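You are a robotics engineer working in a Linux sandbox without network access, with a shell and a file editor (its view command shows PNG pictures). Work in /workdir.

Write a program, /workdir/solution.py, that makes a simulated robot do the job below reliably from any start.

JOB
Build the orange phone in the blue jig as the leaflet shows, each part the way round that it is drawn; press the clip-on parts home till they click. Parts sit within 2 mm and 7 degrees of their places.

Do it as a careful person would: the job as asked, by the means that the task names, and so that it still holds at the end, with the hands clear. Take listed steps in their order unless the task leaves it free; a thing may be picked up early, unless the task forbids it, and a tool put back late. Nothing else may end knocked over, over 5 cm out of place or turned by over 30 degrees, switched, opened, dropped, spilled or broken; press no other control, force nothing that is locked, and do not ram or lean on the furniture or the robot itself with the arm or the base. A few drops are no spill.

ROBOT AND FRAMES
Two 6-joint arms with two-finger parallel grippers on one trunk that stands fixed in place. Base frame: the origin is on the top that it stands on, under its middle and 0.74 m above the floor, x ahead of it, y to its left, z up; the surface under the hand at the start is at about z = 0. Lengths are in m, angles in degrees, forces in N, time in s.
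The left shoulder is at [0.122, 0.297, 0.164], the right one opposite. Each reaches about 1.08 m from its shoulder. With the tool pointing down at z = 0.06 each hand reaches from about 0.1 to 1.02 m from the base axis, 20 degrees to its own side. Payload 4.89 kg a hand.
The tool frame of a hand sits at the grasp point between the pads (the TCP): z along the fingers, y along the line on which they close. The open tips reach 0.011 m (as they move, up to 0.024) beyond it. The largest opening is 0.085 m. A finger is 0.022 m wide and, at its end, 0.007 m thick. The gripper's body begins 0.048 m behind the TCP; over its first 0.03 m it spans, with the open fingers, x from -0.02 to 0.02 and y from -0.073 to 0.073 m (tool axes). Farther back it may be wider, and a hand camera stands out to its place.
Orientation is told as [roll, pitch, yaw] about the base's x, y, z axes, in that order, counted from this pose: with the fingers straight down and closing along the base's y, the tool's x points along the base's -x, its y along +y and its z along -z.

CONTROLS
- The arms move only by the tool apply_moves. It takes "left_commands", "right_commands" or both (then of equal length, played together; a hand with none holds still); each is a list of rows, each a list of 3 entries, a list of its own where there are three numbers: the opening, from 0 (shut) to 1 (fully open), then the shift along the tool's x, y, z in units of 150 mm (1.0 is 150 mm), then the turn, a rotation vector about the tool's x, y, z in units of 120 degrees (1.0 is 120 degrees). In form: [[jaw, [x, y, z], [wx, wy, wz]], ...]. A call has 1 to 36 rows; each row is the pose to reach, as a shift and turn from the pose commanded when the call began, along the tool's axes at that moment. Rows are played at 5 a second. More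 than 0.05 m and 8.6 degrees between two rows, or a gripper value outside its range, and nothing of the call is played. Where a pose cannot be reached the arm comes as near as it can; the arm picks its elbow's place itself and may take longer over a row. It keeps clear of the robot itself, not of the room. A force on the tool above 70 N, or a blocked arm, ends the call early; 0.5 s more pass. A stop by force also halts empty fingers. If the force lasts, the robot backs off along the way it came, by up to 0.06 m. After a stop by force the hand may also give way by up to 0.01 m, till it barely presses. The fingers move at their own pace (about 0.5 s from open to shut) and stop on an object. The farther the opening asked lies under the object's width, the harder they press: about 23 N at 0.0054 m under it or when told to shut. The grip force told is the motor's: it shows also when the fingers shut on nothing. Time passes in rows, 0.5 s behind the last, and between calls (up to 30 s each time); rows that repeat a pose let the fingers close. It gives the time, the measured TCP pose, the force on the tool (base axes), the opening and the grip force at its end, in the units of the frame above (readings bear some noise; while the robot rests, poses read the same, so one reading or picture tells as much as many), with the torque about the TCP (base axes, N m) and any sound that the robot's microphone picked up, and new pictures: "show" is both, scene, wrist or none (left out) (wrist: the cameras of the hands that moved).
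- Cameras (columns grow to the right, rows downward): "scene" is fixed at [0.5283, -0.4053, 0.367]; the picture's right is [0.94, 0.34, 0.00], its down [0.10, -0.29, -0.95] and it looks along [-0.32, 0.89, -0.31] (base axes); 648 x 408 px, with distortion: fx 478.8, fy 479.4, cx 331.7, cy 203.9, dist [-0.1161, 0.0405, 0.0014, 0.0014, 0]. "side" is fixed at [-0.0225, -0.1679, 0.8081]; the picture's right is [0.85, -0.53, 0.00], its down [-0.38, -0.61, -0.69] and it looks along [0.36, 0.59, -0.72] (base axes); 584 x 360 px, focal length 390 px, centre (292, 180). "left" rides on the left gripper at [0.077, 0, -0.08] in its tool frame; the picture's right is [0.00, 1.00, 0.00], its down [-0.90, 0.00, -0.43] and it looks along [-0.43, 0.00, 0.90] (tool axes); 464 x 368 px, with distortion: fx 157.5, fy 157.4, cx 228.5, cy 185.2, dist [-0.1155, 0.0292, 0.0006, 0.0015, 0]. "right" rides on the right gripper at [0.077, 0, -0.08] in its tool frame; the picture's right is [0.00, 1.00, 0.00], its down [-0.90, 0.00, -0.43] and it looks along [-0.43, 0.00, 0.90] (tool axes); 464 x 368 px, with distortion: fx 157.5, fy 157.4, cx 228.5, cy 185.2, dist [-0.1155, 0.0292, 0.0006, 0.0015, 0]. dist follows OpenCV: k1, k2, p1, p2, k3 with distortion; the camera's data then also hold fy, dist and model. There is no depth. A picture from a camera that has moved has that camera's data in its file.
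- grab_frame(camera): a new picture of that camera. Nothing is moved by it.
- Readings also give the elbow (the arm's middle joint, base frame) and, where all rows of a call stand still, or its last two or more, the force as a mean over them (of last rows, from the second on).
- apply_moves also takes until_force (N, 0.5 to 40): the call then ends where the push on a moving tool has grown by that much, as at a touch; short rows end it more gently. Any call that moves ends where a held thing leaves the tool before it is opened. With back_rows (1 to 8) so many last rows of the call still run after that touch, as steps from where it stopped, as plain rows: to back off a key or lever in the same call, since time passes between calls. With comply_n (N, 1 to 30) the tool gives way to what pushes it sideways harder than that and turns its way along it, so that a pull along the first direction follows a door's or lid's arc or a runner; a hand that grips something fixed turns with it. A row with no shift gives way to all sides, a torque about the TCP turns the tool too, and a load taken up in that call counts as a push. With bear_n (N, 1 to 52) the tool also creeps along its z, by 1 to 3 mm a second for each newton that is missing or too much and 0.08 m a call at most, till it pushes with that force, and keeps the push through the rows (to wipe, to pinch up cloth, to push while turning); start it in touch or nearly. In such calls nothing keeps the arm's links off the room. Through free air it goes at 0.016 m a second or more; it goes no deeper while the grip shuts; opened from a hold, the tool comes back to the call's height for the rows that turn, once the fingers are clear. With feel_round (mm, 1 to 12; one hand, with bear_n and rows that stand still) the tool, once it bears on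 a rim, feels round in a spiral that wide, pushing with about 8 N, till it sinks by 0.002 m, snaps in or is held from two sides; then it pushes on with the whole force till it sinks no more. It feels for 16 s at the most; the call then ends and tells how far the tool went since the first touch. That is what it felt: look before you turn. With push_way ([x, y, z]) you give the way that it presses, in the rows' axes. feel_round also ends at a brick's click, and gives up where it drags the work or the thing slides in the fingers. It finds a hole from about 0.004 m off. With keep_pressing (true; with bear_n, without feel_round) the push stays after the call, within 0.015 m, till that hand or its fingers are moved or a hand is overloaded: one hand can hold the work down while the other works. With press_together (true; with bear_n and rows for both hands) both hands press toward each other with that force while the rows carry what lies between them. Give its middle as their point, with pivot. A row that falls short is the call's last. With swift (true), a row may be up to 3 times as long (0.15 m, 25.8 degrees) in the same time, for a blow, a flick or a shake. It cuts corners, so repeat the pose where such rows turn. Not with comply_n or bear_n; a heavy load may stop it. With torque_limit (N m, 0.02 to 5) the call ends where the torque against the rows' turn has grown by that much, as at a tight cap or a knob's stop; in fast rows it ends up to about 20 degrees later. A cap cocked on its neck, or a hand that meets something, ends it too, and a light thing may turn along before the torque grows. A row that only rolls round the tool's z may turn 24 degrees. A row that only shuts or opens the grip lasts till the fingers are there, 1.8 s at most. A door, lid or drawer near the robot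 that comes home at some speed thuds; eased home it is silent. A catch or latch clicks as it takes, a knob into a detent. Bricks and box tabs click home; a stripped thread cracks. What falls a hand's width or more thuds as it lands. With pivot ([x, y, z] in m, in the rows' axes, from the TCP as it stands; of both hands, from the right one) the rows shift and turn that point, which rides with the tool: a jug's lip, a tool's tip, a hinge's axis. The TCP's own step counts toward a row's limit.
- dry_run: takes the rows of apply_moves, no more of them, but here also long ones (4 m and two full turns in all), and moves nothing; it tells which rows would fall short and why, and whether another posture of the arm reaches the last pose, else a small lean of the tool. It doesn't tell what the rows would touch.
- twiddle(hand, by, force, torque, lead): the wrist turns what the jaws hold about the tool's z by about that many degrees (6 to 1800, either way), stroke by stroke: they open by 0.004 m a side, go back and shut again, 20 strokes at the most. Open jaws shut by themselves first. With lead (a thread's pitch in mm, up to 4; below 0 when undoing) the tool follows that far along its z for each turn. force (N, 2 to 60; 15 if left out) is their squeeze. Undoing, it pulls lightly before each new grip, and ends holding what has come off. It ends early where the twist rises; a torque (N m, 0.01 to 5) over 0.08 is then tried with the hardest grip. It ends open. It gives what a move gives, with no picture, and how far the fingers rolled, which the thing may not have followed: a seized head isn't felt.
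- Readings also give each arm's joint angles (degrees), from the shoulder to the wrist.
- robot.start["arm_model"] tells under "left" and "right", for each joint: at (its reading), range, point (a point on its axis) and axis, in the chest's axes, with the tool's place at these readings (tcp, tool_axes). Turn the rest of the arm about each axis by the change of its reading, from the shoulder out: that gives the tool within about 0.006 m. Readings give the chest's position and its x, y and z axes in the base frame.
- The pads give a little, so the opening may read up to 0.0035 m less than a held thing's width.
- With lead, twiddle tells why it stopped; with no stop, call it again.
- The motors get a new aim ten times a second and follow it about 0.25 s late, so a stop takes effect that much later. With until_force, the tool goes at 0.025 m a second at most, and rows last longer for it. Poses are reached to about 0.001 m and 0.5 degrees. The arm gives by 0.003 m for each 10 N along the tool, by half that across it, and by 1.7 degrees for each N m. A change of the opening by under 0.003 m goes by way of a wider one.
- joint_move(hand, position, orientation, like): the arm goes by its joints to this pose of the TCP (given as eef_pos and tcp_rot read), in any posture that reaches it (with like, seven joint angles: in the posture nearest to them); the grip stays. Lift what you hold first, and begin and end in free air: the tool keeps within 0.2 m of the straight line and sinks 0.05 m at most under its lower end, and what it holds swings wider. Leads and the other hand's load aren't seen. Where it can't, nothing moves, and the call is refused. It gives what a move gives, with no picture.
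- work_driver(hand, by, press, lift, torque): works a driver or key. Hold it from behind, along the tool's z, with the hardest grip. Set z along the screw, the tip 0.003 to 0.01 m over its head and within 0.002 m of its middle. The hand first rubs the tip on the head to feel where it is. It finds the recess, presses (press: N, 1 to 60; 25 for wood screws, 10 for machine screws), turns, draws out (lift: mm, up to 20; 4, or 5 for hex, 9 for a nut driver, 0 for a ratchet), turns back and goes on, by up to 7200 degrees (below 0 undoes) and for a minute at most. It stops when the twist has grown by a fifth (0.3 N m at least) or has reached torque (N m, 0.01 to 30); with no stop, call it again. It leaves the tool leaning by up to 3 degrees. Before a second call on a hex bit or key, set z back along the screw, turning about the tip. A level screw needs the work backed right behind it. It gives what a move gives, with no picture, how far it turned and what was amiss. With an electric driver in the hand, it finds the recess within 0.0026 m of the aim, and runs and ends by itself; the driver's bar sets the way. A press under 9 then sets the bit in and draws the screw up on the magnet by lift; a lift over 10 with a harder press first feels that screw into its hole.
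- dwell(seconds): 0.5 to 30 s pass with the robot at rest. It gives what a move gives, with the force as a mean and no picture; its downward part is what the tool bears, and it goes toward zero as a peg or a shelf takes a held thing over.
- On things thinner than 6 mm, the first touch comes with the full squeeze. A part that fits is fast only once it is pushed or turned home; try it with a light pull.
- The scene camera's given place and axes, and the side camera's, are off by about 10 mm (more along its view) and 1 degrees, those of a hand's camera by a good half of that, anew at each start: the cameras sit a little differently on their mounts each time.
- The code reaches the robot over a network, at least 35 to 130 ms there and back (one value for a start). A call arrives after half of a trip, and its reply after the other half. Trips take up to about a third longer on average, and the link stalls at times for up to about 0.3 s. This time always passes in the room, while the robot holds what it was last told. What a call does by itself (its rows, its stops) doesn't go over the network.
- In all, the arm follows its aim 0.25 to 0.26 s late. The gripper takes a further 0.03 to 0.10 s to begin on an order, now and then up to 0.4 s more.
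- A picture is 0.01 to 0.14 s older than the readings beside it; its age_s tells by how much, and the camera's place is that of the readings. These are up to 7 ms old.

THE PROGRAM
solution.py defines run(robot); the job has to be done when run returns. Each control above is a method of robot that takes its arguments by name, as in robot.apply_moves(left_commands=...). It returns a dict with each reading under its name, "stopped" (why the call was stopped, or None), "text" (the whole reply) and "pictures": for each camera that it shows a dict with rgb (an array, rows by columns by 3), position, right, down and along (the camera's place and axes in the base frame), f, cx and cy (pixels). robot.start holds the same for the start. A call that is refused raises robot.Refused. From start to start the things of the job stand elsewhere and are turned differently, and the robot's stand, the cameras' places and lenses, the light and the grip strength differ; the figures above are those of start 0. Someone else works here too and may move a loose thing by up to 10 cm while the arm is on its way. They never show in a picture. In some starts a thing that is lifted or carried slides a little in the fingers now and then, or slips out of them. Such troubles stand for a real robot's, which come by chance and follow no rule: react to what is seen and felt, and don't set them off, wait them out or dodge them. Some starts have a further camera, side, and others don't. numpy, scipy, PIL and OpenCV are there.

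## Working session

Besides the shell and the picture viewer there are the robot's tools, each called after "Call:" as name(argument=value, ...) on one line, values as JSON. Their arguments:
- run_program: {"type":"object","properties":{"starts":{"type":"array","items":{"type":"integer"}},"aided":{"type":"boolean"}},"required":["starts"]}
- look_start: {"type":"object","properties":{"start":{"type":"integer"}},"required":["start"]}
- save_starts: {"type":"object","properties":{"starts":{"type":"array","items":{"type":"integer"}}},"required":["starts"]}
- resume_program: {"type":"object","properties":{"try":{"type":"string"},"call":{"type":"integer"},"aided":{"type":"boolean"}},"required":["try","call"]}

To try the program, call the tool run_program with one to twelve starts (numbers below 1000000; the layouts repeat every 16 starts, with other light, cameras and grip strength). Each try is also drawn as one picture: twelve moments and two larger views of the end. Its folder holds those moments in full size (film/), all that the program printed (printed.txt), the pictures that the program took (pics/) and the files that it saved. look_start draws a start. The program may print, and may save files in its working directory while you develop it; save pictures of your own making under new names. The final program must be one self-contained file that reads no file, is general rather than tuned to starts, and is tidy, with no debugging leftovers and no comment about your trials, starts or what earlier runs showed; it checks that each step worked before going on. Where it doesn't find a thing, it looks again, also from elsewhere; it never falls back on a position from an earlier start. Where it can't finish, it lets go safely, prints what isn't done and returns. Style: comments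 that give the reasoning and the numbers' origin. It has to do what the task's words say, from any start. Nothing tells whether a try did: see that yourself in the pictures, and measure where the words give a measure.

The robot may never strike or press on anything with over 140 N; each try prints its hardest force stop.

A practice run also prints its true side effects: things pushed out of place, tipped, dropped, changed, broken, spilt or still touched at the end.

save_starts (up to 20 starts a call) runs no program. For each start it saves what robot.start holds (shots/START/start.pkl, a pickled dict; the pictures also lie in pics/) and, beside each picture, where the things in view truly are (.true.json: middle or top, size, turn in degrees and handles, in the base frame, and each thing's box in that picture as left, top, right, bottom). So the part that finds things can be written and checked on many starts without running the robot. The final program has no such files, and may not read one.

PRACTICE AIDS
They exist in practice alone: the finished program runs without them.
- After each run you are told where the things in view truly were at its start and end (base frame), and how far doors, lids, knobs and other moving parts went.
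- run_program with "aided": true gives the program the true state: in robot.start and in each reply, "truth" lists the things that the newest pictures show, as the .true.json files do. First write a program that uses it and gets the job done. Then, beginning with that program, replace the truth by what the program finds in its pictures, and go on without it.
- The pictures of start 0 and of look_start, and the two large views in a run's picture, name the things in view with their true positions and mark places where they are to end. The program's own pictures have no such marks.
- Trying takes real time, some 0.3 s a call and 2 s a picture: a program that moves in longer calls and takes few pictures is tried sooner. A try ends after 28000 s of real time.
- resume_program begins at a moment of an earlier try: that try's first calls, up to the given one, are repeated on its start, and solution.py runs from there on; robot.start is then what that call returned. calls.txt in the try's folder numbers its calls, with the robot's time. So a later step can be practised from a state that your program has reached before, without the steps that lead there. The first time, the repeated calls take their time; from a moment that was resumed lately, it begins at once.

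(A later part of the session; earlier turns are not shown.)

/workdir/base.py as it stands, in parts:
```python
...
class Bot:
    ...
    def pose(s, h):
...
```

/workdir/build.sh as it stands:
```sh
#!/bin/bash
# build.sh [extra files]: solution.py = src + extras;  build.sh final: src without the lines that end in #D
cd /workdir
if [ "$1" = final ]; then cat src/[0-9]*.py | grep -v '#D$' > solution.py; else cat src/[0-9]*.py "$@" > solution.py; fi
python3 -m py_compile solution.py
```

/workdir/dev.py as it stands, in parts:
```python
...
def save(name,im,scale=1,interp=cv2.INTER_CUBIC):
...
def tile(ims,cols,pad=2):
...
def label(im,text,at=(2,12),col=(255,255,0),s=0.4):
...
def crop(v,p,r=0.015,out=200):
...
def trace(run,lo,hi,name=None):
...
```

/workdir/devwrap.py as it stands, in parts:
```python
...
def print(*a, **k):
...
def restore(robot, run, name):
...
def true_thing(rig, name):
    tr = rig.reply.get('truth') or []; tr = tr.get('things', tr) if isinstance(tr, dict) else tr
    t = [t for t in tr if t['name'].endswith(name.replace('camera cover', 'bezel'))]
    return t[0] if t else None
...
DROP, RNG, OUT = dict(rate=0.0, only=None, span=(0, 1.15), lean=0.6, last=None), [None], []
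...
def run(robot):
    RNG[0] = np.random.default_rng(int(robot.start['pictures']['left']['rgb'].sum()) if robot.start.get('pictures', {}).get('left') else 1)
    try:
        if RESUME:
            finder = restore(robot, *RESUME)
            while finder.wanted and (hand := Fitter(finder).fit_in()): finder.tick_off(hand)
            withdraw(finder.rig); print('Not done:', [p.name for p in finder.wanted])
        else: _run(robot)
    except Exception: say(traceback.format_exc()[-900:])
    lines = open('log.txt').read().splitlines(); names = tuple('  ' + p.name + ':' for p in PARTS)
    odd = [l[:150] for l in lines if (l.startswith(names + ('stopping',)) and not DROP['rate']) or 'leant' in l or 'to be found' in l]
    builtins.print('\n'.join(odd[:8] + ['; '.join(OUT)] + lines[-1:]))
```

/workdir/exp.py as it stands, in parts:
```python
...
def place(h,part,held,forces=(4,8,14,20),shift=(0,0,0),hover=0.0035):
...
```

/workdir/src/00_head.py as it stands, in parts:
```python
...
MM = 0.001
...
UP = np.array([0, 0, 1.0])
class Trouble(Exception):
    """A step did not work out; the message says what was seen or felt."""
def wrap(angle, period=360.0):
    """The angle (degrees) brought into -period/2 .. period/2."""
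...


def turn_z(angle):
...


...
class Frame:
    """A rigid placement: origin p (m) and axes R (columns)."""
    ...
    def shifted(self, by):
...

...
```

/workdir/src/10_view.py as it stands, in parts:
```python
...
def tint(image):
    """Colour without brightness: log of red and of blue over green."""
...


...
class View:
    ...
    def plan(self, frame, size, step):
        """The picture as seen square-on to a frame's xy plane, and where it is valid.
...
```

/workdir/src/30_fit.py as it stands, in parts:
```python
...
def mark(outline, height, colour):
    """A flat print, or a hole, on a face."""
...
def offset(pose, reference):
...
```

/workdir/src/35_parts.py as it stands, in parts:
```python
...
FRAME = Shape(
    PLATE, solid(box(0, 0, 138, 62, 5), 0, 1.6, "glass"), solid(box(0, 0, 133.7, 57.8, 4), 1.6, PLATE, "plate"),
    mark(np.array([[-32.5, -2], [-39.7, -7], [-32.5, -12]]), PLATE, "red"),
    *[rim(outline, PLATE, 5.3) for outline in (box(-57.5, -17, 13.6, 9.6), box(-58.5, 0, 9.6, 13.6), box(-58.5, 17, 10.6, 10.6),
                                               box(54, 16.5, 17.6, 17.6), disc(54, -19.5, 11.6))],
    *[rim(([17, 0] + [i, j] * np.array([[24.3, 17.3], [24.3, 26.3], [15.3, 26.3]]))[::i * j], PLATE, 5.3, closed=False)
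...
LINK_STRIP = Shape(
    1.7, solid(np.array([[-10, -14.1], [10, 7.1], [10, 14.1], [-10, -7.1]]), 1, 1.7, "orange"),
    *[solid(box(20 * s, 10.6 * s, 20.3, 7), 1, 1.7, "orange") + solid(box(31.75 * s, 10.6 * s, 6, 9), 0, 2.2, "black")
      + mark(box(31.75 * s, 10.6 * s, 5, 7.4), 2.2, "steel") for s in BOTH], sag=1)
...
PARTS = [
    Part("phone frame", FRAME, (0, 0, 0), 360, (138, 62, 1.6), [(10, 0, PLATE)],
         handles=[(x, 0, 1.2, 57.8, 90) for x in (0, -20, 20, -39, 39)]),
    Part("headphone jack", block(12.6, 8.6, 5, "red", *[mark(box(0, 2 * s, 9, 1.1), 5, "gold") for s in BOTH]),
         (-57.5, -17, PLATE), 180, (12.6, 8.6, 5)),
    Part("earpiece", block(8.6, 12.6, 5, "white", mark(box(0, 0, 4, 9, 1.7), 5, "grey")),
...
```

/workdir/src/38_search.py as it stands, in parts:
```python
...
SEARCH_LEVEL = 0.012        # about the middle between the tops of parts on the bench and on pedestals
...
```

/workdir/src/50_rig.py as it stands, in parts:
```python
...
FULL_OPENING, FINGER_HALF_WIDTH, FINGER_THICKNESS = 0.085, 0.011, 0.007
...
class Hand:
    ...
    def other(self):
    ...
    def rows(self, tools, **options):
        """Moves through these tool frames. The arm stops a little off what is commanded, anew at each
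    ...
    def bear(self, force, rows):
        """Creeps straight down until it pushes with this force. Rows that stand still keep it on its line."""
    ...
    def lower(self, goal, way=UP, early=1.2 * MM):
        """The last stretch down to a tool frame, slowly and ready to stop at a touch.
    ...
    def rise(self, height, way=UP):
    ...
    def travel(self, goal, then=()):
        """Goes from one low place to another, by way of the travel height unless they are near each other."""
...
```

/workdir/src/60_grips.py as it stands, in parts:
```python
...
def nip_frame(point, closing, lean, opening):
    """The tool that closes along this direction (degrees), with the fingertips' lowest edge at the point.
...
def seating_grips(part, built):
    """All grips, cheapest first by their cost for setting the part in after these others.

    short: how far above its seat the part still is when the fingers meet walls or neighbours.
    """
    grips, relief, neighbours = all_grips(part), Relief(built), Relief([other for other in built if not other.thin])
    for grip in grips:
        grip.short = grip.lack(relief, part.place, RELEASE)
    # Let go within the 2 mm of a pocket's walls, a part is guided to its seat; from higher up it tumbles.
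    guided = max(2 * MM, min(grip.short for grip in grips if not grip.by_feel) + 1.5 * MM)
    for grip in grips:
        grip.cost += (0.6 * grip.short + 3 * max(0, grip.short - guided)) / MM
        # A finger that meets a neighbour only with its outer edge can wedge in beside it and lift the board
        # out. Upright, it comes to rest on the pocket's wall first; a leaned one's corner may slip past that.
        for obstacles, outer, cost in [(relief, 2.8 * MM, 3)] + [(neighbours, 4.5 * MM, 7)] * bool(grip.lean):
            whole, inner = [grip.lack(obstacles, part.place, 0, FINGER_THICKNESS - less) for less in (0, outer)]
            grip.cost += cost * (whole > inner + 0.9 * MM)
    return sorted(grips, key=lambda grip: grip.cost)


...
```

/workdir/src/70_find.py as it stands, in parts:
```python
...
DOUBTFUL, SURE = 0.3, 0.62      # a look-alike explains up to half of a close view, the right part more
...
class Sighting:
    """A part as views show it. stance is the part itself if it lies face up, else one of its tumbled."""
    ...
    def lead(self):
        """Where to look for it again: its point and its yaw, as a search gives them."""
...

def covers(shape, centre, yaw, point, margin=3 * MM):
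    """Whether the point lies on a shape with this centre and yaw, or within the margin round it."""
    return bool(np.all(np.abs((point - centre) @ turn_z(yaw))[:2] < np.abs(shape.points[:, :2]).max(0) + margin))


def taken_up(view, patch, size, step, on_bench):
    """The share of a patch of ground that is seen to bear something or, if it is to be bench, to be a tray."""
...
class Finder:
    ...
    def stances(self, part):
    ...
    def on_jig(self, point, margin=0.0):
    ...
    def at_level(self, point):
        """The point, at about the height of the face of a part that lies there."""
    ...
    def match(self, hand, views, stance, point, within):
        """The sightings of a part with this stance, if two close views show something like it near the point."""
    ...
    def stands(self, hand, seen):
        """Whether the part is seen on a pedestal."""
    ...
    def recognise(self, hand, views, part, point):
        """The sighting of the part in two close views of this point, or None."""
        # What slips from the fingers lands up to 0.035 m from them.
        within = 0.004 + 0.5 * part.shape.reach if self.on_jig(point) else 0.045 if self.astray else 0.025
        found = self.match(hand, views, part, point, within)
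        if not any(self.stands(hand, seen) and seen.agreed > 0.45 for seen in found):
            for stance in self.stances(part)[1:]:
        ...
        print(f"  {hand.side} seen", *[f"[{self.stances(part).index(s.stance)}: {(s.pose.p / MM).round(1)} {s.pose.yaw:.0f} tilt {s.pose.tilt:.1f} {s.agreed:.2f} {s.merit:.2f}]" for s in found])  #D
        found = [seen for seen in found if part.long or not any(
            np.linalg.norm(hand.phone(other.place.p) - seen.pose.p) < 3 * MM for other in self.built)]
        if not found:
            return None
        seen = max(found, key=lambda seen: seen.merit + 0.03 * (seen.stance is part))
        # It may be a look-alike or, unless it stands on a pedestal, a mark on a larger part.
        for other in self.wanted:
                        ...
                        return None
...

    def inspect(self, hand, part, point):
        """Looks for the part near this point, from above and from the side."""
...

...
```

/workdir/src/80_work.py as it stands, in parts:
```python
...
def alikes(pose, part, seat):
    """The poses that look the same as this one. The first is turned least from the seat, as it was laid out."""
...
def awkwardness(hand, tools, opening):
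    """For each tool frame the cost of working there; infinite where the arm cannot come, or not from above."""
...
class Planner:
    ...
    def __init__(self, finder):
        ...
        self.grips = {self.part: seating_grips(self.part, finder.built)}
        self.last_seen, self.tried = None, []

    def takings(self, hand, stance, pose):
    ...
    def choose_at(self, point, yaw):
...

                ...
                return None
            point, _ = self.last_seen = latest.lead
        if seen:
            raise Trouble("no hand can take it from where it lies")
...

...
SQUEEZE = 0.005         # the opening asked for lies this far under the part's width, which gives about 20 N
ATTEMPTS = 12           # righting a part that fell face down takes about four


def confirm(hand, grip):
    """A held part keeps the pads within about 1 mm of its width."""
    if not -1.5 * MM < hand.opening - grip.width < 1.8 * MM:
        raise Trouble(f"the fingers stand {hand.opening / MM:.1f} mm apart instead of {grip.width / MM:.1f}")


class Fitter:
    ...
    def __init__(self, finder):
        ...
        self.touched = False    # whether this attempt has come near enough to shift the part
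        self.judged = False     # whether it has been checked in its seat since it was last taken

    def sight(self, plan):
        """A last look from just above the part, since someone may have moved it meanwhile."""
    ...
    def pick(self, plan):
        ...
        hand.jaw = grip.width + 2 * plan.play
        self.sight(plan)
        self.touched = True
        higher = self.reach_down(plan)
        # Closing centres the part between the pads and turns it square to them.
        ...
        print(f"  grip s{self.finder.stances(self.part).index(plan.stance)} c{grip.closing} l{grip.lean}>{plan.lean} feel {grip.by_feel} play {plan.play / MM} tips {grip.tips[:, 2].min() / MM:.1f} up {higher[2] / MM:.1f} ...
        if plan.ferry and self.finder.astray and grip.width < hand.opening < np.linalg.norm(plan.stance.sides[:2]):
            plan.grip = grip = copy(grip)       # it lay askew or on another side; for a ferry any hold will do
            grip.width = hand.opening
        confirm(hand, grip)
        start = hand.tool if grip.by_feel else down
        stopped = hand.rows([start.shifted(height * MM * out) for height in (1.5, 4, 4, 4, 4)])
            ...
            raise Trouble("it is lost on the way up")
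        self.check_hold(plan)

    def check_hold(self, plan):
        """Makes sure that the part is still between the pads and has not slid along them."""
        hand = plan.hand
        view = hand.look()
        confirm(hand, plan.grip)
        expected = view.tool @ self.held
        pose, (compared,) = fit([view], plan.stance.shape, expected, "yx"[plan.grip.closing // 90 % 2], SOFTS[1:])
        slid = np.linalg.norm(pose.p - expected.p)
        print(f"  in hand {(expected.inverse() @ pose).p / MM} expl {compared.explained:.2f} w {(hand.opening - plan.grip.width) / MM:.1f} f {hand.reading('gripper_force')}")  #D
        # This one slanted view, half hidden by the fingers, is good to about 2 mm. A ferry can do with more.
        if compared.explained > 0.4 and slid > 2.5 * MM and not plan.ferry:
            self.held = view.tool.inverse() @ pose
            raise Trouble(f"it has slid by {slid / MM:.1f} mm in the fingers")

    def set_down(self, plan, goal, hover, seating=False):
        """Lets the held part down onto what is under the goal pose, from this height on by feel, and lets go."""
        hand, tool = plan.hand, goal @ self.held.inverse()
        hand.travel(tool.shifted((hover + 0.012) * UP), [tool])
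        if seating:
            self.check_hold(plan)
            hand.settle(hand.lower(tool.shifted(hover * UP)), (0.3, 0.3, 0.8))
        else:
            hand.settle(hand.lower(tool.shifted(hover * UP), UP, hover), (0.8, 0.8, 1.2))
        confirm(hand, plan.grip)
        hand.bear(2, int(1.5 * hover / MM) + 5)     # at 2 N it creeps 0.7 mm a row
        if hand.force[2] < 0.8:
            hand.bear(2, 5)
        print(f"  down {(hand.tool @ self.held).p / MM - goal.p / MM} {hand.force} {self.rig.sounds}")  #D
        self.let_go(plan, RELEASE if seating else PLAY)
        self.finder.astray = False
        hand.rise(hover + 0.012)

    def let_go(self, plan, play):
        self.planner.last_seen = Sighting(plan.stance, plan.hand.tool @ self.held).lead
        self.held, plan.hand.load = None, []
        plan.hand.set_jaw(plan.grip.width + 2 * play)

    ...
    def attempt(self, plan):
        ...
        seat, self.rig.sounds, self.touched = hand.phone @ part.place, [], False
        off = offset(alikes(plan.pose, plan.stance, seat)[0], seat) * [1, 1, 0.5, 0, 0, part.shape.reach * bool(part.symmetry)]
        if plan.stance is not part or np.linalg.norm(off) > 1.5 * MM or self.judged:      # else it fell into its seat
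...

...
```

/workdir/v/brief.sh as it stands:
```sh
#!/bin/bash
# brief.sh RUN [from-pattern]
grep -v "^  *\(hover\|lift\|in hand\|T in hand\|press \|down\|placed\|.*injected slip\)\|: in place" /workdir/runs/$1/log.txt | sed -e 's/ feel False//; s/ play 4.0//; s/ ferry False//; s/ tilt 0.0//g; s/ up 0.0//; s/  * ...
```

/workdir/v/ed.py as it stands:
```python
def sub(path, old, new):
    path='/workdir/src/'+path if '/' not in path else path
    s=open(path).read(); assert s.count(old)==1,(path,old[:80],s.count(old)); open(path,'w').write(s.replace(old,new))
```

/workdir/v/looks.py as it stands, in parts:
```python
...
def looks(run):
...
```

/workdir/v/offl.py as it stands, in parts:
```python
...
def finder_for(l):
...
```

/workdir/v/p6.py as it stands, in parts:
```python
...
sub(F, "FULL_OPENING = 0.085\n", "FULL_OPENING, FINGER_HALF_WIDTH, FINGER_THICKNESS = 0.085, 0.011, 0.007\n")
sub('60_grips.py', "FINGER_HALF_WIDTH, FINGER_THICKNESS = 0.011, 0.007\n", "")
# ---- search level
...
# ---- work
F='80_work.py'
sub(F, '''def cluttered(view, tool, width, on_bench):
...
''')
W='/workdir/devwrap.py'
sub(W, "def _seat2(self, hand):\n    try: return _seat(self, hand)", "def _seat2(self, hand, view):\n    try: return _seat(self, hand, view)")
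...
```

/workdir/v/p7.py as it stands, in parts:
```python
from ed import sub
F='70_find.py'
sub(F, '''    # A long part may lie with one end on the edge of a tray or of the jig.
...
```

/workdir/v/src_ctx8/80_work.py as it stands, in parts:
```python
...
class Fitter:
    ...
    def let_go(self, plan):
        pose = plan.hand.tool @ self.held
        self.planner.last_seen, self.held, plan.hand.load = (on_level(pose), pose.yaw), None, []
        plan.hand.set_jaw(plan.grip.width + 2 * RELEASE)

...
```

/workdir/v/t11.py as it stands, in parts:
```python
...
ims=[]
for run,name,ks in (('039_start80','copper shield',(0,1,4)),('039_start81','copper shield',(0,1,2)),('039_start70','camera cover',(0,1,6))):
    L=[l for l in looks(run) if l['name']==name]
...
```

```bash
cd /workdir/v && python3 - <<'EOF'
from ed import sub
sub('70_find.py','''        seen = max(found, key=lambda seen: seen.merit + 0.03 * (seen.stance is part))
''','''        # A face with faint marks looks like a back, and most things land face up. But a lens is never faint.
        face_up = -0.015 if "lens" in part.shape.colours else 0.03
        seen = max(found, key=lambda seen: seen.merit + face_up * (seen.stance is part))
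''')
sub('60_grips.py','''        # A finger that meets a neighbour only''','''        # Held by one plug, the strip may be askew by 3 degrees, which is 3 mm at the other.
        grip.cost += 12 * (part.shape is LINK_STRIP and grip.closing % 180 > 0)
        # A finger that meets a neighbour only''')
sub('80_work.py','''        self.last_seen, self.tried = None, []
''','''        self.last_seen, self.view, self.tried = None, None, []
        self.facing = np.zeros(3)       # where the part's face pointed when it was last let go
''')
sub('80_work.py','''            point, _ = self.last_seen = latest.lead
''','''            # On a side it looks the same either way round, but it cannot have turned about by itself.
            if (latest.pose.R @ latest.stance.shape.face)[:2] @ self.facing[:2] < -0.5:
                latest.pose = latest.pose @ Frame(R=turn_z(180))
            self.last_seen, self.view, point = latest.lead, latest.view, latest.lead[0]
''')
sub('80_work.py','''        self.planner.last_seen = Sighting(plan.stance, plan.hand.tool @ self.held).lead
''','''        pose = plan.hand.tool @ self.held
        self.planner.last_seen, self.planner.facing = Sighting(plan.stance, pose).lead, pose.R @ plan.stance.shape.face
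''')
sub('80_work.py','''        if plan.ferry and self.finder.astray and grip.width < hand.opening < np.linalg.norm(plan.stance.sides[:2]):
            plan.grip = grip = copy(grip)       # it lay askew or on another side; for a ferry any hold will do
            grip.width = hand.opening
        confirm(hand, grip)
''','''        # What has fallen may lie askew, and any hold will do to bring it onto the bare bench. On the jig,
        # though, something narrower may be another part.
        narrowest = grip.width if self.finder.on_jig(plan.pose.p) else hand.jaw + 2 * MM
        makeshift = self.finder.astray and not holds(hand, grip) and narrowest < hand.opening < 2 * plan.stance.shape.reach
        if makeshift:
            plan.grip = grip = copy(grip)
            grip.width = hand.opening
        confirm(hand, grip)
''')
sub('80_work.py','''        self.check_hold(plan)

    def check_hold''','''        self.check_hold(plan)
        self.misses = 0
        if makeshift and not plan.ferry:
            raise Trouble("it is not held as planned")

    def drag(self, plan):
        """Draws a part that the fingers do not get round into the open, with the shut tips on its top."""
        hand, options = plan.hand, []
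        top, outline = plan.pose(plan.stance.presses.mean(0)), plan.stance.shape.points @ plan.pose.R.T
        for heading, turn in product(range(0, 360, 30), (90, -90)):
            way, across, _ = turn_z(heading).T
            ahead = Frame(plan.pose.p + (np.max(outline @ way) + DRAG / 2 + 2 * MM) * way, turn_z(heading))
            cost = 10 * taken_up(self.planner.view, ahead, (15, int(np.ptp(outline @ across) / 2 / MM) + 6), 2 * MM, False)
            # Only the fingers' rear end stands on the part, so that they keep off what lies behind it.
            tool = nip_frame(top + 0.008 * way, heading + turn, 0, 0.0)
            cost += awkwardness(hand, [tool, tool.shifted(DRAG * way)], 0.0).max() + abs(wrap(tool.yaw - hand.tool.yaw)) / 900
            options.append((cost + sum(way @ earlier > 0.8 for earlier in self.dragged), tool, way))
        _, tool, way = min(options, key=lambda option: option[0])
        self.dragged.append(way)
        hand.jaw, self.misses = 0.0, 0
        hand.travel(tool.shifted(0.018 * UP), [tool])
        hand.lower(tool.shifted(0.005 * UP))
        hand.bear(2, 13)
        print(f"  drag {way} {(hand.tool.p - tool.p) / MM} {hand.force}")  #D
        if abs(hand.tool.p[2] - tool.p[2]) > 2.5 * MM:
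            raise Trouble("the fingers do not land on it")
        start = hand.aim
        hand.rows([start.shifted(step * way) for step in np.linspace(0, DRAG, 13)], bear_n=2)
        print(f"  dragged {(hand.tool.p - tool.p) / MM} {hand.force}")  #D
        self.planner.last_seen = Sighting(plan.stance, plan.pose.shifted(DRAG * way)).lead
        hand.rise(0.02)

    def check_hold''')
sub('80_work.py','''        self.sight(plan)
        self.touched = True
''','''        self.sight(plan)
        self.touched, self.misses = True, self.misses + 1
''')
sub('80_work.py','''        self.judged = False     # whether it has been checked in its seat since it was last taken
''','''        self.judged = False     # whether it has been checked in its seat since it was last taken
        self.misses, self.dragged = 0, []       # grips in a row that did not get it; the ways it was dragged
''')
sub('80_work.py','''        off = offset(alikes(''','''        if self.misses > 1 and not self.finder.stands(hand, plan) and not covers(FRAME, hand.phone.p, hand.phone.yaw, plan.pose.p):
            self.drag(plan)
            return False
        off = offset(alikes(''')
sub('80_work.py','''def confirm(hand, grip):
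    """A held part keeps the pads within about 1 mm of its width."""
    if not -1.5 * MM < hand.opening - grip.width < 1.8 * MM:
''','''def holds(hand, grip):
    """A held part keeps the pads within about 1 mm of its width."""
    return -1.5 * MM < hand.opening - grip.width < 1.8 * MM


def confirm(hand, grip):
    if not holds(hand, grip):
''')
sub('80_work.py','''ATTEMPTS = 12 ''','''DRAG = 0.03             # room for an open finger and more
ATTEMPTS = 14 ''')
sub('/workdir/devwrap.py','''            finder = restore(robot, *RESUME)
''','''            finder = restore(robot, *RESUME[:2])
            if RESUME[2:]:
                finder.upset = finder.astray = True; finder.record = None; finder.newcomers = lambda part: iter(())
                finder.leads[finder.wanted[0]] = [(np.array([*RESUME[2], SEARCH_LEVEL]), 0.0)]
                for h in finder.rig.hands.values(): h.aim = h.tool; h.jaw = min(h.opening, FULL_OPENING)
''')
EOF
cd .. && cat > x_res.py <<'EOF'
RESUME = ('039_start79', 'square shield', (0.267, -0.06)); DROP.update(last='card reader')
EOF
./build.sh devwrap.py x_res.py && grep -n "INJECT card" -A6 runs/039_start79/log.txt | cut -c1-120 | head -8; python3 -c "
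from dev import *
trace('039_start79',744,752)" | cut -c1-150; grep -n "def taken_up" -A5 src/70_find.py
```

```text
260:  INJECT card reader at [262. -60.  64.] call 745
261-  card reader: injected slip
262-  the fingers stand 8.3 mm apart instead of 13.8
263-  change 0.39 median 0.04 at [269. -63.  23.]
264-      T lies [267. -60.   2.] yaw 73.0 tilt 0 z [0.0, 0.004] asked [269. -63.] jig [ -5. -63.] call 755
265-  left seen [0: [265.9 -60.7  -0.8] 73 tilt 0.0 0.76 0.76] [1: [260.3 -80.4  12. ] 165 tilt 0.0 0.70 0.78]
266-  hover [ 0.02 -0.38  0.  ] expl 0.85
744 l 4 {} t1213.5 [263.7 -59.6  64.9] w21.1 f0.2 [0.9 0.7 0. ] rel [-18.6   1.8  60.1] yaw 39 tilt 0 
745 l 1 {} t1214.5 [263.6 -59.6  64.7] w8.3 f0.0 [-0.7  0.1  0.1] rel [-18.5   1.9  60. ] yaw 39 tilt 0 
746 l 2 {} t1215.5 [263.6 -59.6  64.7] w8.3 f0.0 [ 0.2  0.  -0.3] rel [-18.5   1.9  60. ] yaw 39 tilt 0 
747 l 2 {} t1216.5 [263.6 -59.6  64.7] w8.3 f0.1 [ 0.3  0.1 -0.4] rel [-18.5   1.9  60. ] yaw 39 tilt 0 
748 l 1 {} t1217.5 [263.6 -59.6  64.7] w16.3 f0.0 [ 0.1 -0.2  0.3] rel [-18.5   1.9  60. ] yaw 39 tilt 0 
749 l 3 {} t1218.7 [264.3 -59.7  94.1] w16.3 f0.1 [ 0.3 -0.1 -0.4] rel [-28.8   1.1  87.5] yaw 39 tilt 0 
750 l 10 {} t1221.3 [ 331.9 -137.5  117.9] w0.0 f16.8 [-0.3  0.5 -0.6] rel [ 77.1 -65.4 115.9] yaw -17 tilt 0 
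751 l 1 {'show': 'wrist'} t1222.1 [ 331.7 -137.4  118. ] w0.0 f16.9 [0.1 0.  0.8] rel [ 76.9 -65.3 116. ] yaw -17 tilt 0 
752 l 4 {} t1223.9 [ 271.8 -135.    67.5] w0.0 f17.1 [ 0.1  0.2 -0.5] rel [74.9 -5.4 65.6] yaw -17 tilt 0 
65:def taken_up(view, patch, size, step, on_bench):
66-    """The share of a patch of ground that is seen to bear something or, if it is to be bench, to be a tray."""
67-    image, valid = view.plan(patch, size, step)
68-    strange = strangeness((image @ COLOUR_AXES).transpose(2, 0, 1)) > 35 ** 2
69-    return np.mean(valid & (strange | on_bench & (tint(image)[..., 0] > -0.17)))
70-
```

```bash
cd /workdir/v && python3 - <<'EOF'
from ed import sub
sub('80_work.py','''        hand.bear(2, 13)
        print(f"  drag {way}''','''        hand.bear(2, 22)
        print(f"  drag {way}''')
sub('80_work.py','''        if abs(hand.tool.p[2] - tool.p[2]) > 2.5 * MM:
            raise Trouble("the fingers do not land on it")''','''        if hand.tool.p[2] > tool.p[2] + 2.5 * MM:
            raise Trouble("the fingers land on something higher")''')
s=open('../src/70_find.py').read()
a=s.index('''        found = [seen for seen in found if part.long or not any(''')
b=s.index('''    def inspect(''')
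s=s[:a]+'''        # A face with faint marks looks like a back, and most things land face up. But a lens is never faint.
        face_up, rivals = -0.015 if "lens" in part.shape.colours else 0.03, []
        for seen in sorted(found, key=lambda seen: -seen.merit - face_up * (seen.stance is part)):
            built = not part.long and any(np.linalg.norm(hand.phone(other.place.p) - seen.pose.p) < 3 * MM for other in self.built)
            rivals += [] if self.on_jig(seen.pose.p) else self.rivals(hand, views, part, seen)
            if not built and not any(covers(other.shape, *self.known[other], seen.pose.p) for other in rivals):
                seen.view = views[0]
                return seen
        return None

    def rivals(self, hand, views, part, seen):
        """The other part, if any, that explains a sighting better: a look-alike, or a larger one with such a mark."""
        for other in self.wanted:
            larger = other.long and not part.long and not self.stands(hand, seen)
            if other is not part and (larger or seen.agreed < SURE or seen.stance is not part):
                for rival in self.match(hand, views, other, self.at_level(seen.pose.p), max(0.025, other.shape.reach)):
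                    if rival.agreed > min(seen.agreed, 0.5 if larger else 1) and covers(other.shape, *rival.lead, seen.pose.p):
                        print(f"  that is the {other.name} {rival.agreed:.2f} {rival.merit:.2f}")  #D
                        self.known[other] = rival.lead
                        return [other]
        return []

'''+s[b:]
open('../src/70_find.py','w').write(s)
EOF
cat > t15.py <<'EOF'
from offl import *
for run,name,calls in (('039_start79','card reader',(755,841,860)),('039_start70','camera cover',(923,946)),('039_start75','camera cover',None)):
  for l in looks(run):
    if l['name']==name and (not calls or l['call'] in calls):
        f,h=finder_for(l); s=f.recognise(h,l['views'],l['part'],l['point']); print(l['call'],l['true'] and l['true']['tilt'],s and (f.stances(l['part']).index(s.stance),s.pose.p))
EOF
python3 t15.py | cut -c1-200; cd ..; ./build.sh devwrap.py x_res.py
```

```text
  left seen [0: [265.9 -60.7  -0.8] 73 tilt 0.0 0.76 0.76] [1: [260.3 -80.4  12. ] 165 tilt 0.0 0.70 0.78]
755 0 (0, array([ 0.2659, -0.0607, -0.0008]))
  right seen [0: [267.5 -60.1  -0.3] 75 tilt 0.0 0.87 0.76] [1: [260.  -81.8   8.7] 163 tilt 0.0 0.79 0.82]
  that is the large bracket 0.76 0.73
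841 0 (0, array([ 0.2675, -0.0601, -0.0003]))
  right seen [1: [382.3 408.5   5.5] 42 tilt 0.0 0.60 0.71] [2: [357.4 436.   -0.3] 40 tilt 0.0 0.71 0.70]
  that is the small bracket 0.76 0.82
  that is the small bracket 0.76 0.82
860 0 None
  left seen [0: [ 261.4 -180.3   12.4] 78 tilt 0.0 0.76 0.74]
923 None (0, array([ 0.2614, -0.1803,  0.0124]))
  left seen [0: [281.8  17.6  32.4] 89 tilt 0.0 0.84 0.87] [1: [281.8  17.6  32.4] 89 tilt 0.0 0.83 0.87]
946 None (1, array([0.2818, 0.0176, 0.0324]))
  left seen [0: [ 247.  -307.3   12. ] 93 tilt 0.0 0.63 0.62]
878 None (0, array([ 0.247 , -0.3073,  0.012 ]))
  right seen
903 None None
  right seen [0: [ 273.7 -208.2   -0.3] 94 tilt 0.0 0.63 0.63] [1: [ 273.7 -208.2   -0.3] 94 tilt 0.0 0.63 0.62]
907 None (1, array([ 0.2737, -0.2082, -0.0003]))
```

```bash
cd /workdir/v && cat > t15.py <<'EOF'
from offl import *
ims=[]
for run,name,calls in (('039_start70','camera cover',(946,1070)),('039_start75','camera cover',(878,907)),('039_start78','camera cover',None)):
  for l in looks(run):
    if l['name']==name and (not calls or l['call'] in calls):
        f,h=finder_for(l); s=f.recognise(h,l['views'],l['part'],l['point'])
        if s: ims+=[label(crop(v,s.pose([0,0,0.004]),0.022,200)*1.8,f"{run[-2:]} {l['call']}") for v in l['views']]
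save('a',tile(ims,6))
EOF
python3 t15.py >/dev/null
```

```text
(no output)
```

View /workdir/v/a.png

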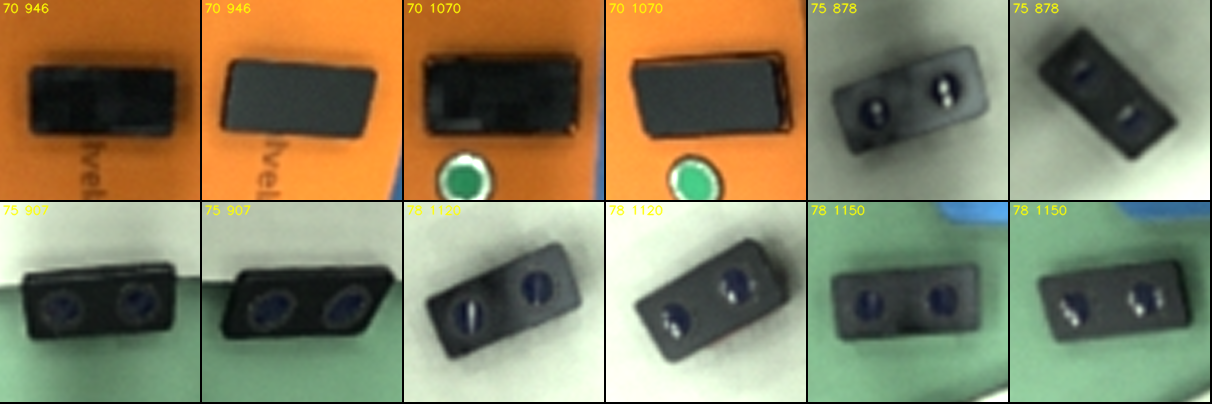

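```bash
cd /workdir/v && python3 - <<'EOF'
from ed import sub
sub('70_find.py','''        # A face with faint marks looks like a back, and most things land face up. But a lens is never faint.
        face_up, rivals = -0.015 if "lens" in part.shape.colours else 0.03, []
        for seen in sorted(found, key=lambda seen: -seen.merit - face_up * (seen.stance is part)):
''','''        # A face with faint marks looks like a back; most things land face up.
        rivals = []
        for seen in sorted(found, key=lambda seen: -seen.merit - (seen.stance is part) * (0.03 - 0.1 * lacks_lenses(views, seen))):
''')
sub('70_find.py','''def covers(''','''def lacks_lenses(views, seen):
    """Whether a part that has lenses shows none. They are about 0.3 bluer than the black round them."""
    blues = [np.percentile(tint(view.plan(seen.pose @ Frame(top.mean(0)), (7, 7), MM)[0])[..., 1], 80)
             for top, _, colour in seen.stance.shape.solids if colour == "lens" for view in views]
    print("  lenses", np.round(blues, 2)) if blues and seen.stance in PARTS else None  #D
    return max(blues, default=1) < 0.12


def covers(''')
EOF
cat > t15.py <<'EOF'
from offl import *
import os
for run in sorted(os.listdir('../runs')):
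  if int(run[:3])<38: continue
  for l in looks(run):
    if l['name'] in ('camera cover','main camera'):
        f,h=finder_for(l); s=f.match(h,l['views'],l['part'],l['point'],0.012 if f.on_jig(l['point']) else 0.04)
        if s and s[0].agreed>0.4: print(run[-2:],l['name'][:4],l['true'] and l['true']['tilt'],end=''); lacks_lenses(l['views'],s[0])
EOF
python3 t15.py | paste - - | cut -c1-150
```

```text
66 main 0  lenses [0.16 0.33]	66 main 0  lenses [0.19 0.26]
67 main 0  lenses [0.01 0.16]	67 main 0  lenses [-0.05 -0.05]
67 main 0  lenses [-0.06 -0.08]	67 main 0  lenses [-0.05 -0.05]
67 main 0  lenses [-0.06 -0.05]	67 main 0  lenses [-0.04 -0.05]
67 main 0  lenses [-0.05 -0.06]	67 main 0  lenses [-0.06 -0.05]
70 main 0  lenses [0.12 0.18]	70 came None  lenses [0.15 0.35 0.24 0.37]
70 came None  lenses [-0.03 -0.03  0.01 -0.03]	70 came None  lenses [-0.01 -0.02 -0.01 -0.01]
70 came None  lenses [-0.01 -0.01 -0.04 -0.01]	70 came None  lenses [-0.   -0.01 -0.02 -0.02]
70 came None  lenses [-0.   -0.03 -0.01 -0.03]	70 came None  lenses [ 0.   -0.02 -0.01 -0.02]
70 came None  lenses [-0.01 -0.02 -0.01 -0.03]	70 came None  lenses [-0.01 -0.02 -0.02 -0.01]
70 came None  lenses [-0.01 -0.05 -0.   -0.05]	70 came None  lenses [-0.01  0.   -0.02  0.01]
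70 came None  lenses [ 0.01 -0.    0.   -0.01]	71 main 0  lenses [0.19 0.18]
71 main 0  lenses [0.13 0.17]	71 main 0  lenses [0.12 0.15]
71 came None  lenses [0.24 0.16 0.28 0.15]	72 main 0  lenses [0.15 0.33]
72 came None  lenses [0.2  0.37 0.16 0.35]	73 main 0  lenses [0.05 0.23]
73 came None  lenses [0.17 0.24 0.11 0.26]	75 main 0  lenses [0.12 0.26]
75 came None  lenses [0.17 0.12 0.12 0.15]	75 came None  lenses [0.22 0.26 0.17 0.25]
76 main 0  lenses [0.14 0.14]	77 main 0  lenses [0.1  0.35]
77 came None  lenses [0.22 0.23 0.11 0.22]	78 main 0  lenses [0.2  0.19]
78 came None  lenses [0.21 0.24 0.24 0.28]	78 came None  lenses [0.28 0.2  0.3  0.21]
79 main 0  lenses [0.18 0.31]	80 main 0  lenses [0.18 0.36]
81 main 0  lenses [0.09 0.2 ]	81 came None  lenses [0.15 0.16 0.15 0.16]
```

```bash
cd /workdir/v && python3 - <<'EOF'
from ed import sub
sub('70_find.py','''    print("  lenses", np.round(blues, 2)) if blues and seen.stance in PARTS else None  #D
    return max(blues, default=1) < 0.12''','''    return max(blues, default=1) < 0.07''')
sub('70_find.py','''They are about 0.3 bluer than the black round them.''','''Their blue tint is 0.15 or more, that of black about 0.''')
EOF
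cd ..; ./build.sh devwrap.py x_res.py && grep -n "INJECT link" -A6 runs/039_start76/log.txt | cut -c1-120 | head -5; python3 -c "
from dev import *
trace('039_start76',667,673)" | cut -c1-110
```

```text
236:  INJECT link strip at [392. 131.  53.] call 667
237-  link strip: injected slip
238-  the fingers stand 64.4 mm apart instead of 69.5
239-      T lies [396. 140.   7.] yaw -91.0 tilt 1 z [0.004, 0.009] asked [391. 131.] jig [-205.   66.] call 675
240-  right seen [0: [395.4 140.9   5.6] 89 tilt 0.0 0.57 0.68]
667 r 1 {} t978.3 [391.8 130.6  53.8] w64.4 f0.1 [-0.4  0.2  0.1] rel [-4.4  9.1 46.8] yaw 88 tilt 1 
668 r 2 {} t979.3 [391.7 130.6  53.8] w64.4 f0.1 [-0.5 -0.3 -0.1] rel [-4.5  9.1 46.8] yaw 88 tilt 1 
669 r 2 {} t980.3 [391.8 130.6  53.8] w64.4 f0.0 [-0.7  0.9 -0.6] rel [-4.4  9.1 46.8] yaw 88 tilt 1 
670 r 1 {} t981.2 [391.7 130.6  53.7] w72.8 f0.0 [-0.6  0.4  0. ] rel [-4.5  9.1 46.7] yaw 88 tilt 1 
671 r 3 {} t982.4 [391.1 130.8  83.5] w72.8 f0.0 [-0.6 -0.5  0.6] rel [-5.1  8.8 76.5] yaw 88 tilt 1 
672 r 4 {} t983.9 [473.8 135.7  73.9] w72.8 f0.1 [ 0.  -0.2 -0.7] rel [77.3  6.7 67.3] yaw 88 tilt 1 
673 r 1 {'show': 'wrist'} t984.7 [473.3 135.6  73.8] w72.8 f0.0 [ 0.2 -0.9  0.6] rel [76.9  6.6 67. ] yaw 88 t
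```

```bash
cd /workdir && cat > x_res.py <<'EOF'
import os
_s = os.getcwd().split('start')[-1].split('_')[0]
RESUME, DROP['last'] = {'79': (('039_start79', 'square shield', (0.267, -0.06)), 'card reader'),
                        '76': (('039_start76', 'battery', (0.392, 0.131)), 'link strip')}[_s]
EOF
./build.sh devwrap.py x_res.py; ls runs | sed -n '20,26p'
```

```text
021_start9
022_start0
022_start1
022_start2
022_start3
022_start4
022_start5
```

Call:
resume_program(try="039_start79", call=749, aided=true)

```text
start 79: the program ran to its end; ended at 1467 s after 135 calls; force stops 0; side effects: none; picture: runs/040_start79/film.png
truly, at the start (base frame, m): phone frame middle [0.239, 0.246, 0.017], turned -84.0 degrees; earpiece middle [0.291, -0.425, 0.016], turned -67.0 degrees; selfie camera middle [0.403, -0.373, 0.016], turned -66.0 degrees; headphone jack middle [0.234, -0.451, 0.016], turned -66.0 degrees; loudspeaker middle [0.208, -0.394, 0.016], turned -61.0 degrees; vibration motor middle [0.321, -0.343, 0.015], turned -64.0 degrees; green main board middle [0.251, 0.119, 0.015], turned -83.0 degrees; blue port board middle [0.35, 0.084, 0.015], turned -88.0 degrees; teal battery middle [0.33, 0.293, 0.016], turned -81.0 degrees; fingerprint reader middle [0.347, -0.399, 0.015], turned -68.0 degrees; main camera middle [0.183, -0.338, 0.016], turned -67.0 degrees; wide camera middle [0.352, -0.261, 0.016], turned -64.0 degrees; square shield middle [0.239, -0.312, 0.015], turned -68.0 degrees; copper shield middle [0.378, -0.317, 0.015], turned -69.0 degrees; orange link strip middle [0.442, 0.118, 0.013], turned -82.0 degrees; large bracket middle [0.264, -0.1, 0.01], turned 165.0 degrees
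truly, at the end (base frame, m): phone frame middle [0.33, -0.065, 0.02], turned -90.0 degrees; earpiece middle [0.33, -0.007, 0.022], turned -90.0 degrees; selfie camera middle [0.347, -0.007, 0.022], turned 0.0 degrees; headphone jack middle [0.313, -0.008, 0.022], turned -90.0 degrees; loudspeaker middle [0.347, -0.119, 0.022], turned -90.0 degrees; vibration motor middle [0.311, -0.12, 0.022], turned -64.0 degrees; green main board middle [0.331, -0.036, 0.023], turned -90.0 degrees; blue port board middle [0.327, -0.119, 0.023], turned -89.0 degrees; teal battery middle [0.33, 0.293, 0.016], turned -81.0 degrees; fingerprint reader middle [0.347, -0.399, 0.015], turned -68.0 degrees; main camera middle [0.347, -0.026, 0.025], turned -91.0 degrees; wide camera middle [0.331, -0.026, 0.025], turned -1.0 degrees; square shield middle [0.337, -0.044, 0.024], turned -90.0 degrees; copper shield middle [0.378, -0.317, 0.015], turned -69.0 degrees; card reader middle [0.321, -0.045, 0.024], turned 90.0 degrees; orange link strip middle [0.442, 0.118, 0.013], turned -82.0 degrees
Traceback (most recent call last):
  File "solution.py", line 2332, in run
    while finder.wanted and (hand := Fitter(finder).fit_in()): finder.tick_off(hand)
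                                     ~~~~~~~~~~~~~~~~~~~~~^^
  File "solution.py", line 2319, in _fit_in2
    if self.part.name == DROP['last']: raise Trouble('enough')
                                       ^^^^^^^^^^^^^^^^^^^^^^^
<run_path>.Trouble: enough

  card reader: the left hand stays 12 mm short: stopped in row 2 (left hand): the force on the tool changed by as much as was asked; the commanded pos
  card reader: the right hand stays 14 mm short: stopped in row 1 (right hand): the force on the tool changed by as much as was asked; the commanded p
  card reader: the right hand stays 9 mm short: stopped in row 2 (right hand): the force on the tool changed by as much as was asked; the commanded po
  card reader: the left hand stays 10 mm short: stopped in row 2 (left hand): the force on the tool changed by as much as was asked; the commanded pos
```

Call:
resume_program(try="039_start76", call=671, aided=true)

```text
start 76: the program ran to its end; ended at 1285 s after 193 calls; force stops 0; side effects: none; picture: runs/041_start76/film.png
truly, at the start (base frame, m): phone frame middle [0.216, 0.32, 0.017], turned -91.0 degrees; earpiece middle [0.326, -0.388, 0.016], turned -89.0 degrees; selfie camera middle [0.449, -0.382, 0.016], turned -88.0 degrees; headphone jack middle [0.264, -0.391, 0.016], turned -88.0 degrees; loudspeaker middle [0.261, -0.329, 0.016], turned -84.0 degrees; vibration motor middle [0.385, -0.323, 0.015], turned -86.0 degrees; green main board middle [0.214, 0.193, 0.015], turned -90.0 degrees; blue port board middle [0.308, 0.147, 0.015], turned -95.0 degrees; teal battery middle [0.312, 0.357, 0.016], turned -87.0 degrees; fingerprint reader middle [0.388, -0.385, 0.015], turned -90.0 degrees; main camera middle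 [0.258, -0.267, 0.016], turned -89.0 degrees; wide camera middle [0.444, -0.258, 0.016], turned -86.0 degrees; square shield middle [0.32, -0.264, 0.015], turned -90.0 degrees; copper shield middle [0.447, -0.32, 0.015], turned -91.0 degrees; card reader middle [0.133, -0.2, 0.002], turned 67.0 degrees; orange link strip middle [0.404, 0.17, 0.013], turned -88.0 degrees
truly, at the end (base frame, m): phone frame middle [0.33, -0.065, 0.02], turned -90.0 degrees; earpiece middle [0.33, -0.006, 0.022], turned -90.0 degrees; selfie camera middle [0.348, -0.006, 0.022], turned -90.0 degrees; headphone jack middle [0.313, -0.007, 0.022], turned -90.0 degrees; loudspeaker middle [0.347, -0.119, 0.022], turned -90.0 degrees; vibration motor middle [0.311, -0.119, 0.022], turned -83.0 degrees; green main board middle [0.331, -0.035, 0.023], turned -90.0 degrees; blue port board middle [0.327, -0.119, 0.023], turned -90.0 degrees; teal battery middle [0.33, -0.082, 0.022], turned -90.0 degrees; fingerprint reader middle [0.388, -0.385, 0.015], turned -90.0 degrees; main camera middle [0.347, -0.025, 0.025], turned -90.0 degrees; wide camera middle [0.331, -0.025, 0.025], turned -90.0 degrees; square shield middle [0.337, -0.043, 0.024], turned -91.0 degrees; copper shield middle [0.315, -0.028, 0.024], turned -91.0 degrees; card reader middle [0.321, -0.044, 0.024], turned 90.0 degrees; orange link strip middle [0.32, -0.082, 0.025], turned -89.0 degrees
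Traceback (most recent call last):
  File "solution.py", line 2332, in run
    while finder.wanted and (hand := Fitter(finder).fit_in()): finder.tick_off(hand)
                                     ~~~~~~~~~~~~~~~~~~~~~^^
  File "solution.py", line 2319, in _fit_in2
    if self.part.name == DROP['last']: raise Trouble('enough')
                                       ^^^^^^^^^^^^^^^^^^^^^^^
<run_path>.Trouble: enough

  link strip: the fingers stand 66.1 mm apart instead of 69.5
  link strip: the fingers stand 65.3 mm apart instead of 67.0
  link strip: the fingers stand 65.2 mm apart instead of 66.7
  link strip: the fingers stand 0.0 mm apart instead of 9.0
  link strip: the fingers stand 66.3 mm apart instead of 69.5
```

```bash
cd /workdir && for r in 040_start79 041_start76; do v/brief.sh $r | grep -v "^==\|Trace\|File\|\^\|while\|if self" | sed -e 's/ jig \[/ j[/; s/ call.*//; s/z \[[^]]*\]//; s/stopped in row.*//; s/j\[.*//' | cut -c1-120; done
```

```text
 T lies [267. -60. 2.] yaw 73 tilt 0   
 left seen [0: [265.9 -60.7 -0.8] 75 0.83 0.75] [1: [260.9 -80.7 12. ] 165 0.69 0.65]
 card reader: the left hand stays 12 mm short: 
 T lies [267. -60. 2.] yaw 73 tilt 0   
 right seen [0: [267.3 -59.9 -0.3] 74 0.82 0.68] [1: [260.7 -79.7 12.5] 163 0.55 0.64]
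 card reader: the right hand stays 14 mm short: 
 T lies [267. -60. 2.] yaw 73 tilt 0   
 right seen [0: [267.4 -60.2 -0.3] 74 0.83 0.75] [1: [260.4 -80.9 8.8] 166 0.74 0.79]
 that is the large bracket 0.65 0.59
 drag [-0.87 0.5 0. ] [-0.16 1.44 -0.26] [0.1 0.1 1.34]
 dragged [-25.46 16.24 -3.46] [ 0.4 -0.1 -0.7]
 T lies [261. -56. 2.] yaw 71 tilt 0   
 right seen [0: [261.1 -55.9 -0.3] 71 0.91 0.85] [1: [259.8 -79.8 12.5] 162 0.58 0.68]
 card reader: the right hand stays 9 mm short: 
 T lies [261. -56. 2.] yaw 71 tilt 0   
 right seen [0: [261.5 -56. -0.3] 72 0.91 0.84] [1: [260.2 -80.7 12.5] 163 0.54 0.66]
 T lies [261. -56. 2.] yaw 71 tilt 0   
 left seen [0: [259.7 -56.5 -0.8] 71 0.84 0.84] [1: [257.9 -82.4 5. ] 164 0.69 0.69]
 card reader: the left hand stays 10 mm short: 
 T lies [261. -56. 2.] yaw 71 tilt 0   
 left seen [0: [259.7 -56.4 -0.8] 71 0.90 0.89] [1: [258.2 -81.1 12. ] 164 0.46 0.51]
 T lies [261. -56. 2.] yaw 71 tilt 0   
 right seen [0: [261.6 -56. -0.3] 71 0.90 0.84] [1: [260. -80.7 12.5] 164 0.52 0.64]
 drag [-0.87 -0.5 0. ] [-0.69 -0.39 -0.21] [-0.16 -0.04 1.4 ]
 dragged [-26.19 -16.19 -3.11] [ 0.9 0.4 -0.5]
 T lies [253. -60. 2.] yaw 73 tilt 0   
 right seen [0: [253.3 -60. -0.3] 73 0.90 0.85] [1: [258. -84.8 8.5] 167 0.88 0.88]
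 grip s0 c270 l0>0 tips 0.6 short 4.1 cost 1.5 ferry True right: w 0.2
 T lies [425. -64. 2.] yaw 90 tilt 0   
 right seen [0: [425.5 -63.9 -0.3] 91 0.85 0.84]
 grip s0 c180 l0>0 tips 0.6 short 1.2 cost -2.5 right: w 0.3
 T placed [ 1. 0.5 -0.2] yaw -180 tilt 0
<run_path>.Trouble: enough

 T lies [396. 140. 7.] yaw -91 tilt 1   
 right seen [0: [395.7 140.6 5.6] 89 0.56 0.68]
 grip s0 c180 l0>0 feel True tips 0 up 3.4 short 3.3 cost 3.6 right: w -3.4
 link strip: the fingers stand 66.1 mm apart instead of 69.5
 T lies [396. 134. 7.] yaw -91 tilt 1   
 left seen [0: [396.1 132.5 5.2] 88 0.45 0.62]
 grip s0 c180 l0>0 feel True tips 0 up 3.7 short 3.3 cost 5.6 left: w -2.5
 link strip: the fingers stand 65.3 mm apart instead of 67
 the fingers stand 65.3 mm apart instead of 67
 T lies [396. 130. 7.] yaw -92 tilt 1   
 left seen [0: [396.2 128.7 5.2] 88 0.51 0.64]
 drag [-1. 0. 0.] [ 0.72 -0.73 -0.46] [-0.19 0.06 1.26]
 dragged [-29.58 -0.53 -1.96] [-0.3 0.3 -0.1]
 T lies [383. 129. 7.] yaw -91 tilt 1   
 left seen [0: [383.1 128.4 5.2] 89 0.55 0.70]
 grip s0 c0 l0>0 feel True tips 0 up 3.7 short 3.3 cost 6.7 left: w -2.8
 link strip: the fingers stand 65.2 mm apart instead of 66.7
 the fingers stand 65.2 mm apart instead of 66.7
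 T lies [383. 123. 7.] yaw -92 tilt 1   
 right seen [0: [383.3 123.7 5.6] 88 0.68 0.77]
 grip s0 c90 l0>0 feel True tips 0 up 1 short 3.2 cost 8.4 ferry True right: w -9
 link strip: the fingers stand 0 mm apart instead of 9
 >> 738 
 T lies [386. 122. 7.] yaw -92 tilt 1   
 right seen [0: [385.5 122.3 5.6] 88 0.61 0.72]
 drag [-0. -1. 0.] [-0.03 0.99 -0.89] [-0.1 -0.2 1.31]
 dragged [ 0.17 -29.41 -2.79] [-0.4 0.7 0.4]
 T lies [386. 110. 6.] yaw -91 tilt 6   
 right seen [0: [386.1 110.9 4.1] 88 tilt 8.2 0.65 0.75]
 grip s0 c0 l0>0 feel True tips 0 up 1 short 3.3 cost 10.1 right: w -3.2
 link strip: the fingers stand 66.3 mm apart instead of 69.5
 T lies [386. 107. 6.] yaw -92 tilt 6   
 right seen [0: [386.2 106.9 3.9] 87 tilt 4.8 0.65 0.74]
 grip s0 c90 l0>0 feel True tips 0 up -2 short 1.8 cost 12.4 ferry True right: w 0.4
 T lies [ 205. -125. 1.] yaw -91 tilt 0   
 right seen [0: [ 205.1 -124.8 -0.2] 89 0.90 0.90]
 grip s0 c180 l0>0 feel True tips 0 up -3 short 3.3 cost 2.1 right: w 0.1
 T placed [-0.8 0.5 -1.6] yaw 1 tilt 0
<run_path>.Trouble: enough
```

```bash
cd /workdir/v && python3 - <<'EOF'
from ed import sub
sub('80_work.py','''        self.planner.last_seen = Sighting(plan.stance, plan.pose.shifted(DRAG * way)).lead
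''','')
sub('80_work.py','''DRAG = 0.03             # room for an open finger and more''','''DRAG = 0.03             # the tips slide on a part that they drag, so it follows for about a third of this''')
EOF
cd ..
./build.sh devwrap.py
```

```text
(no output)
```

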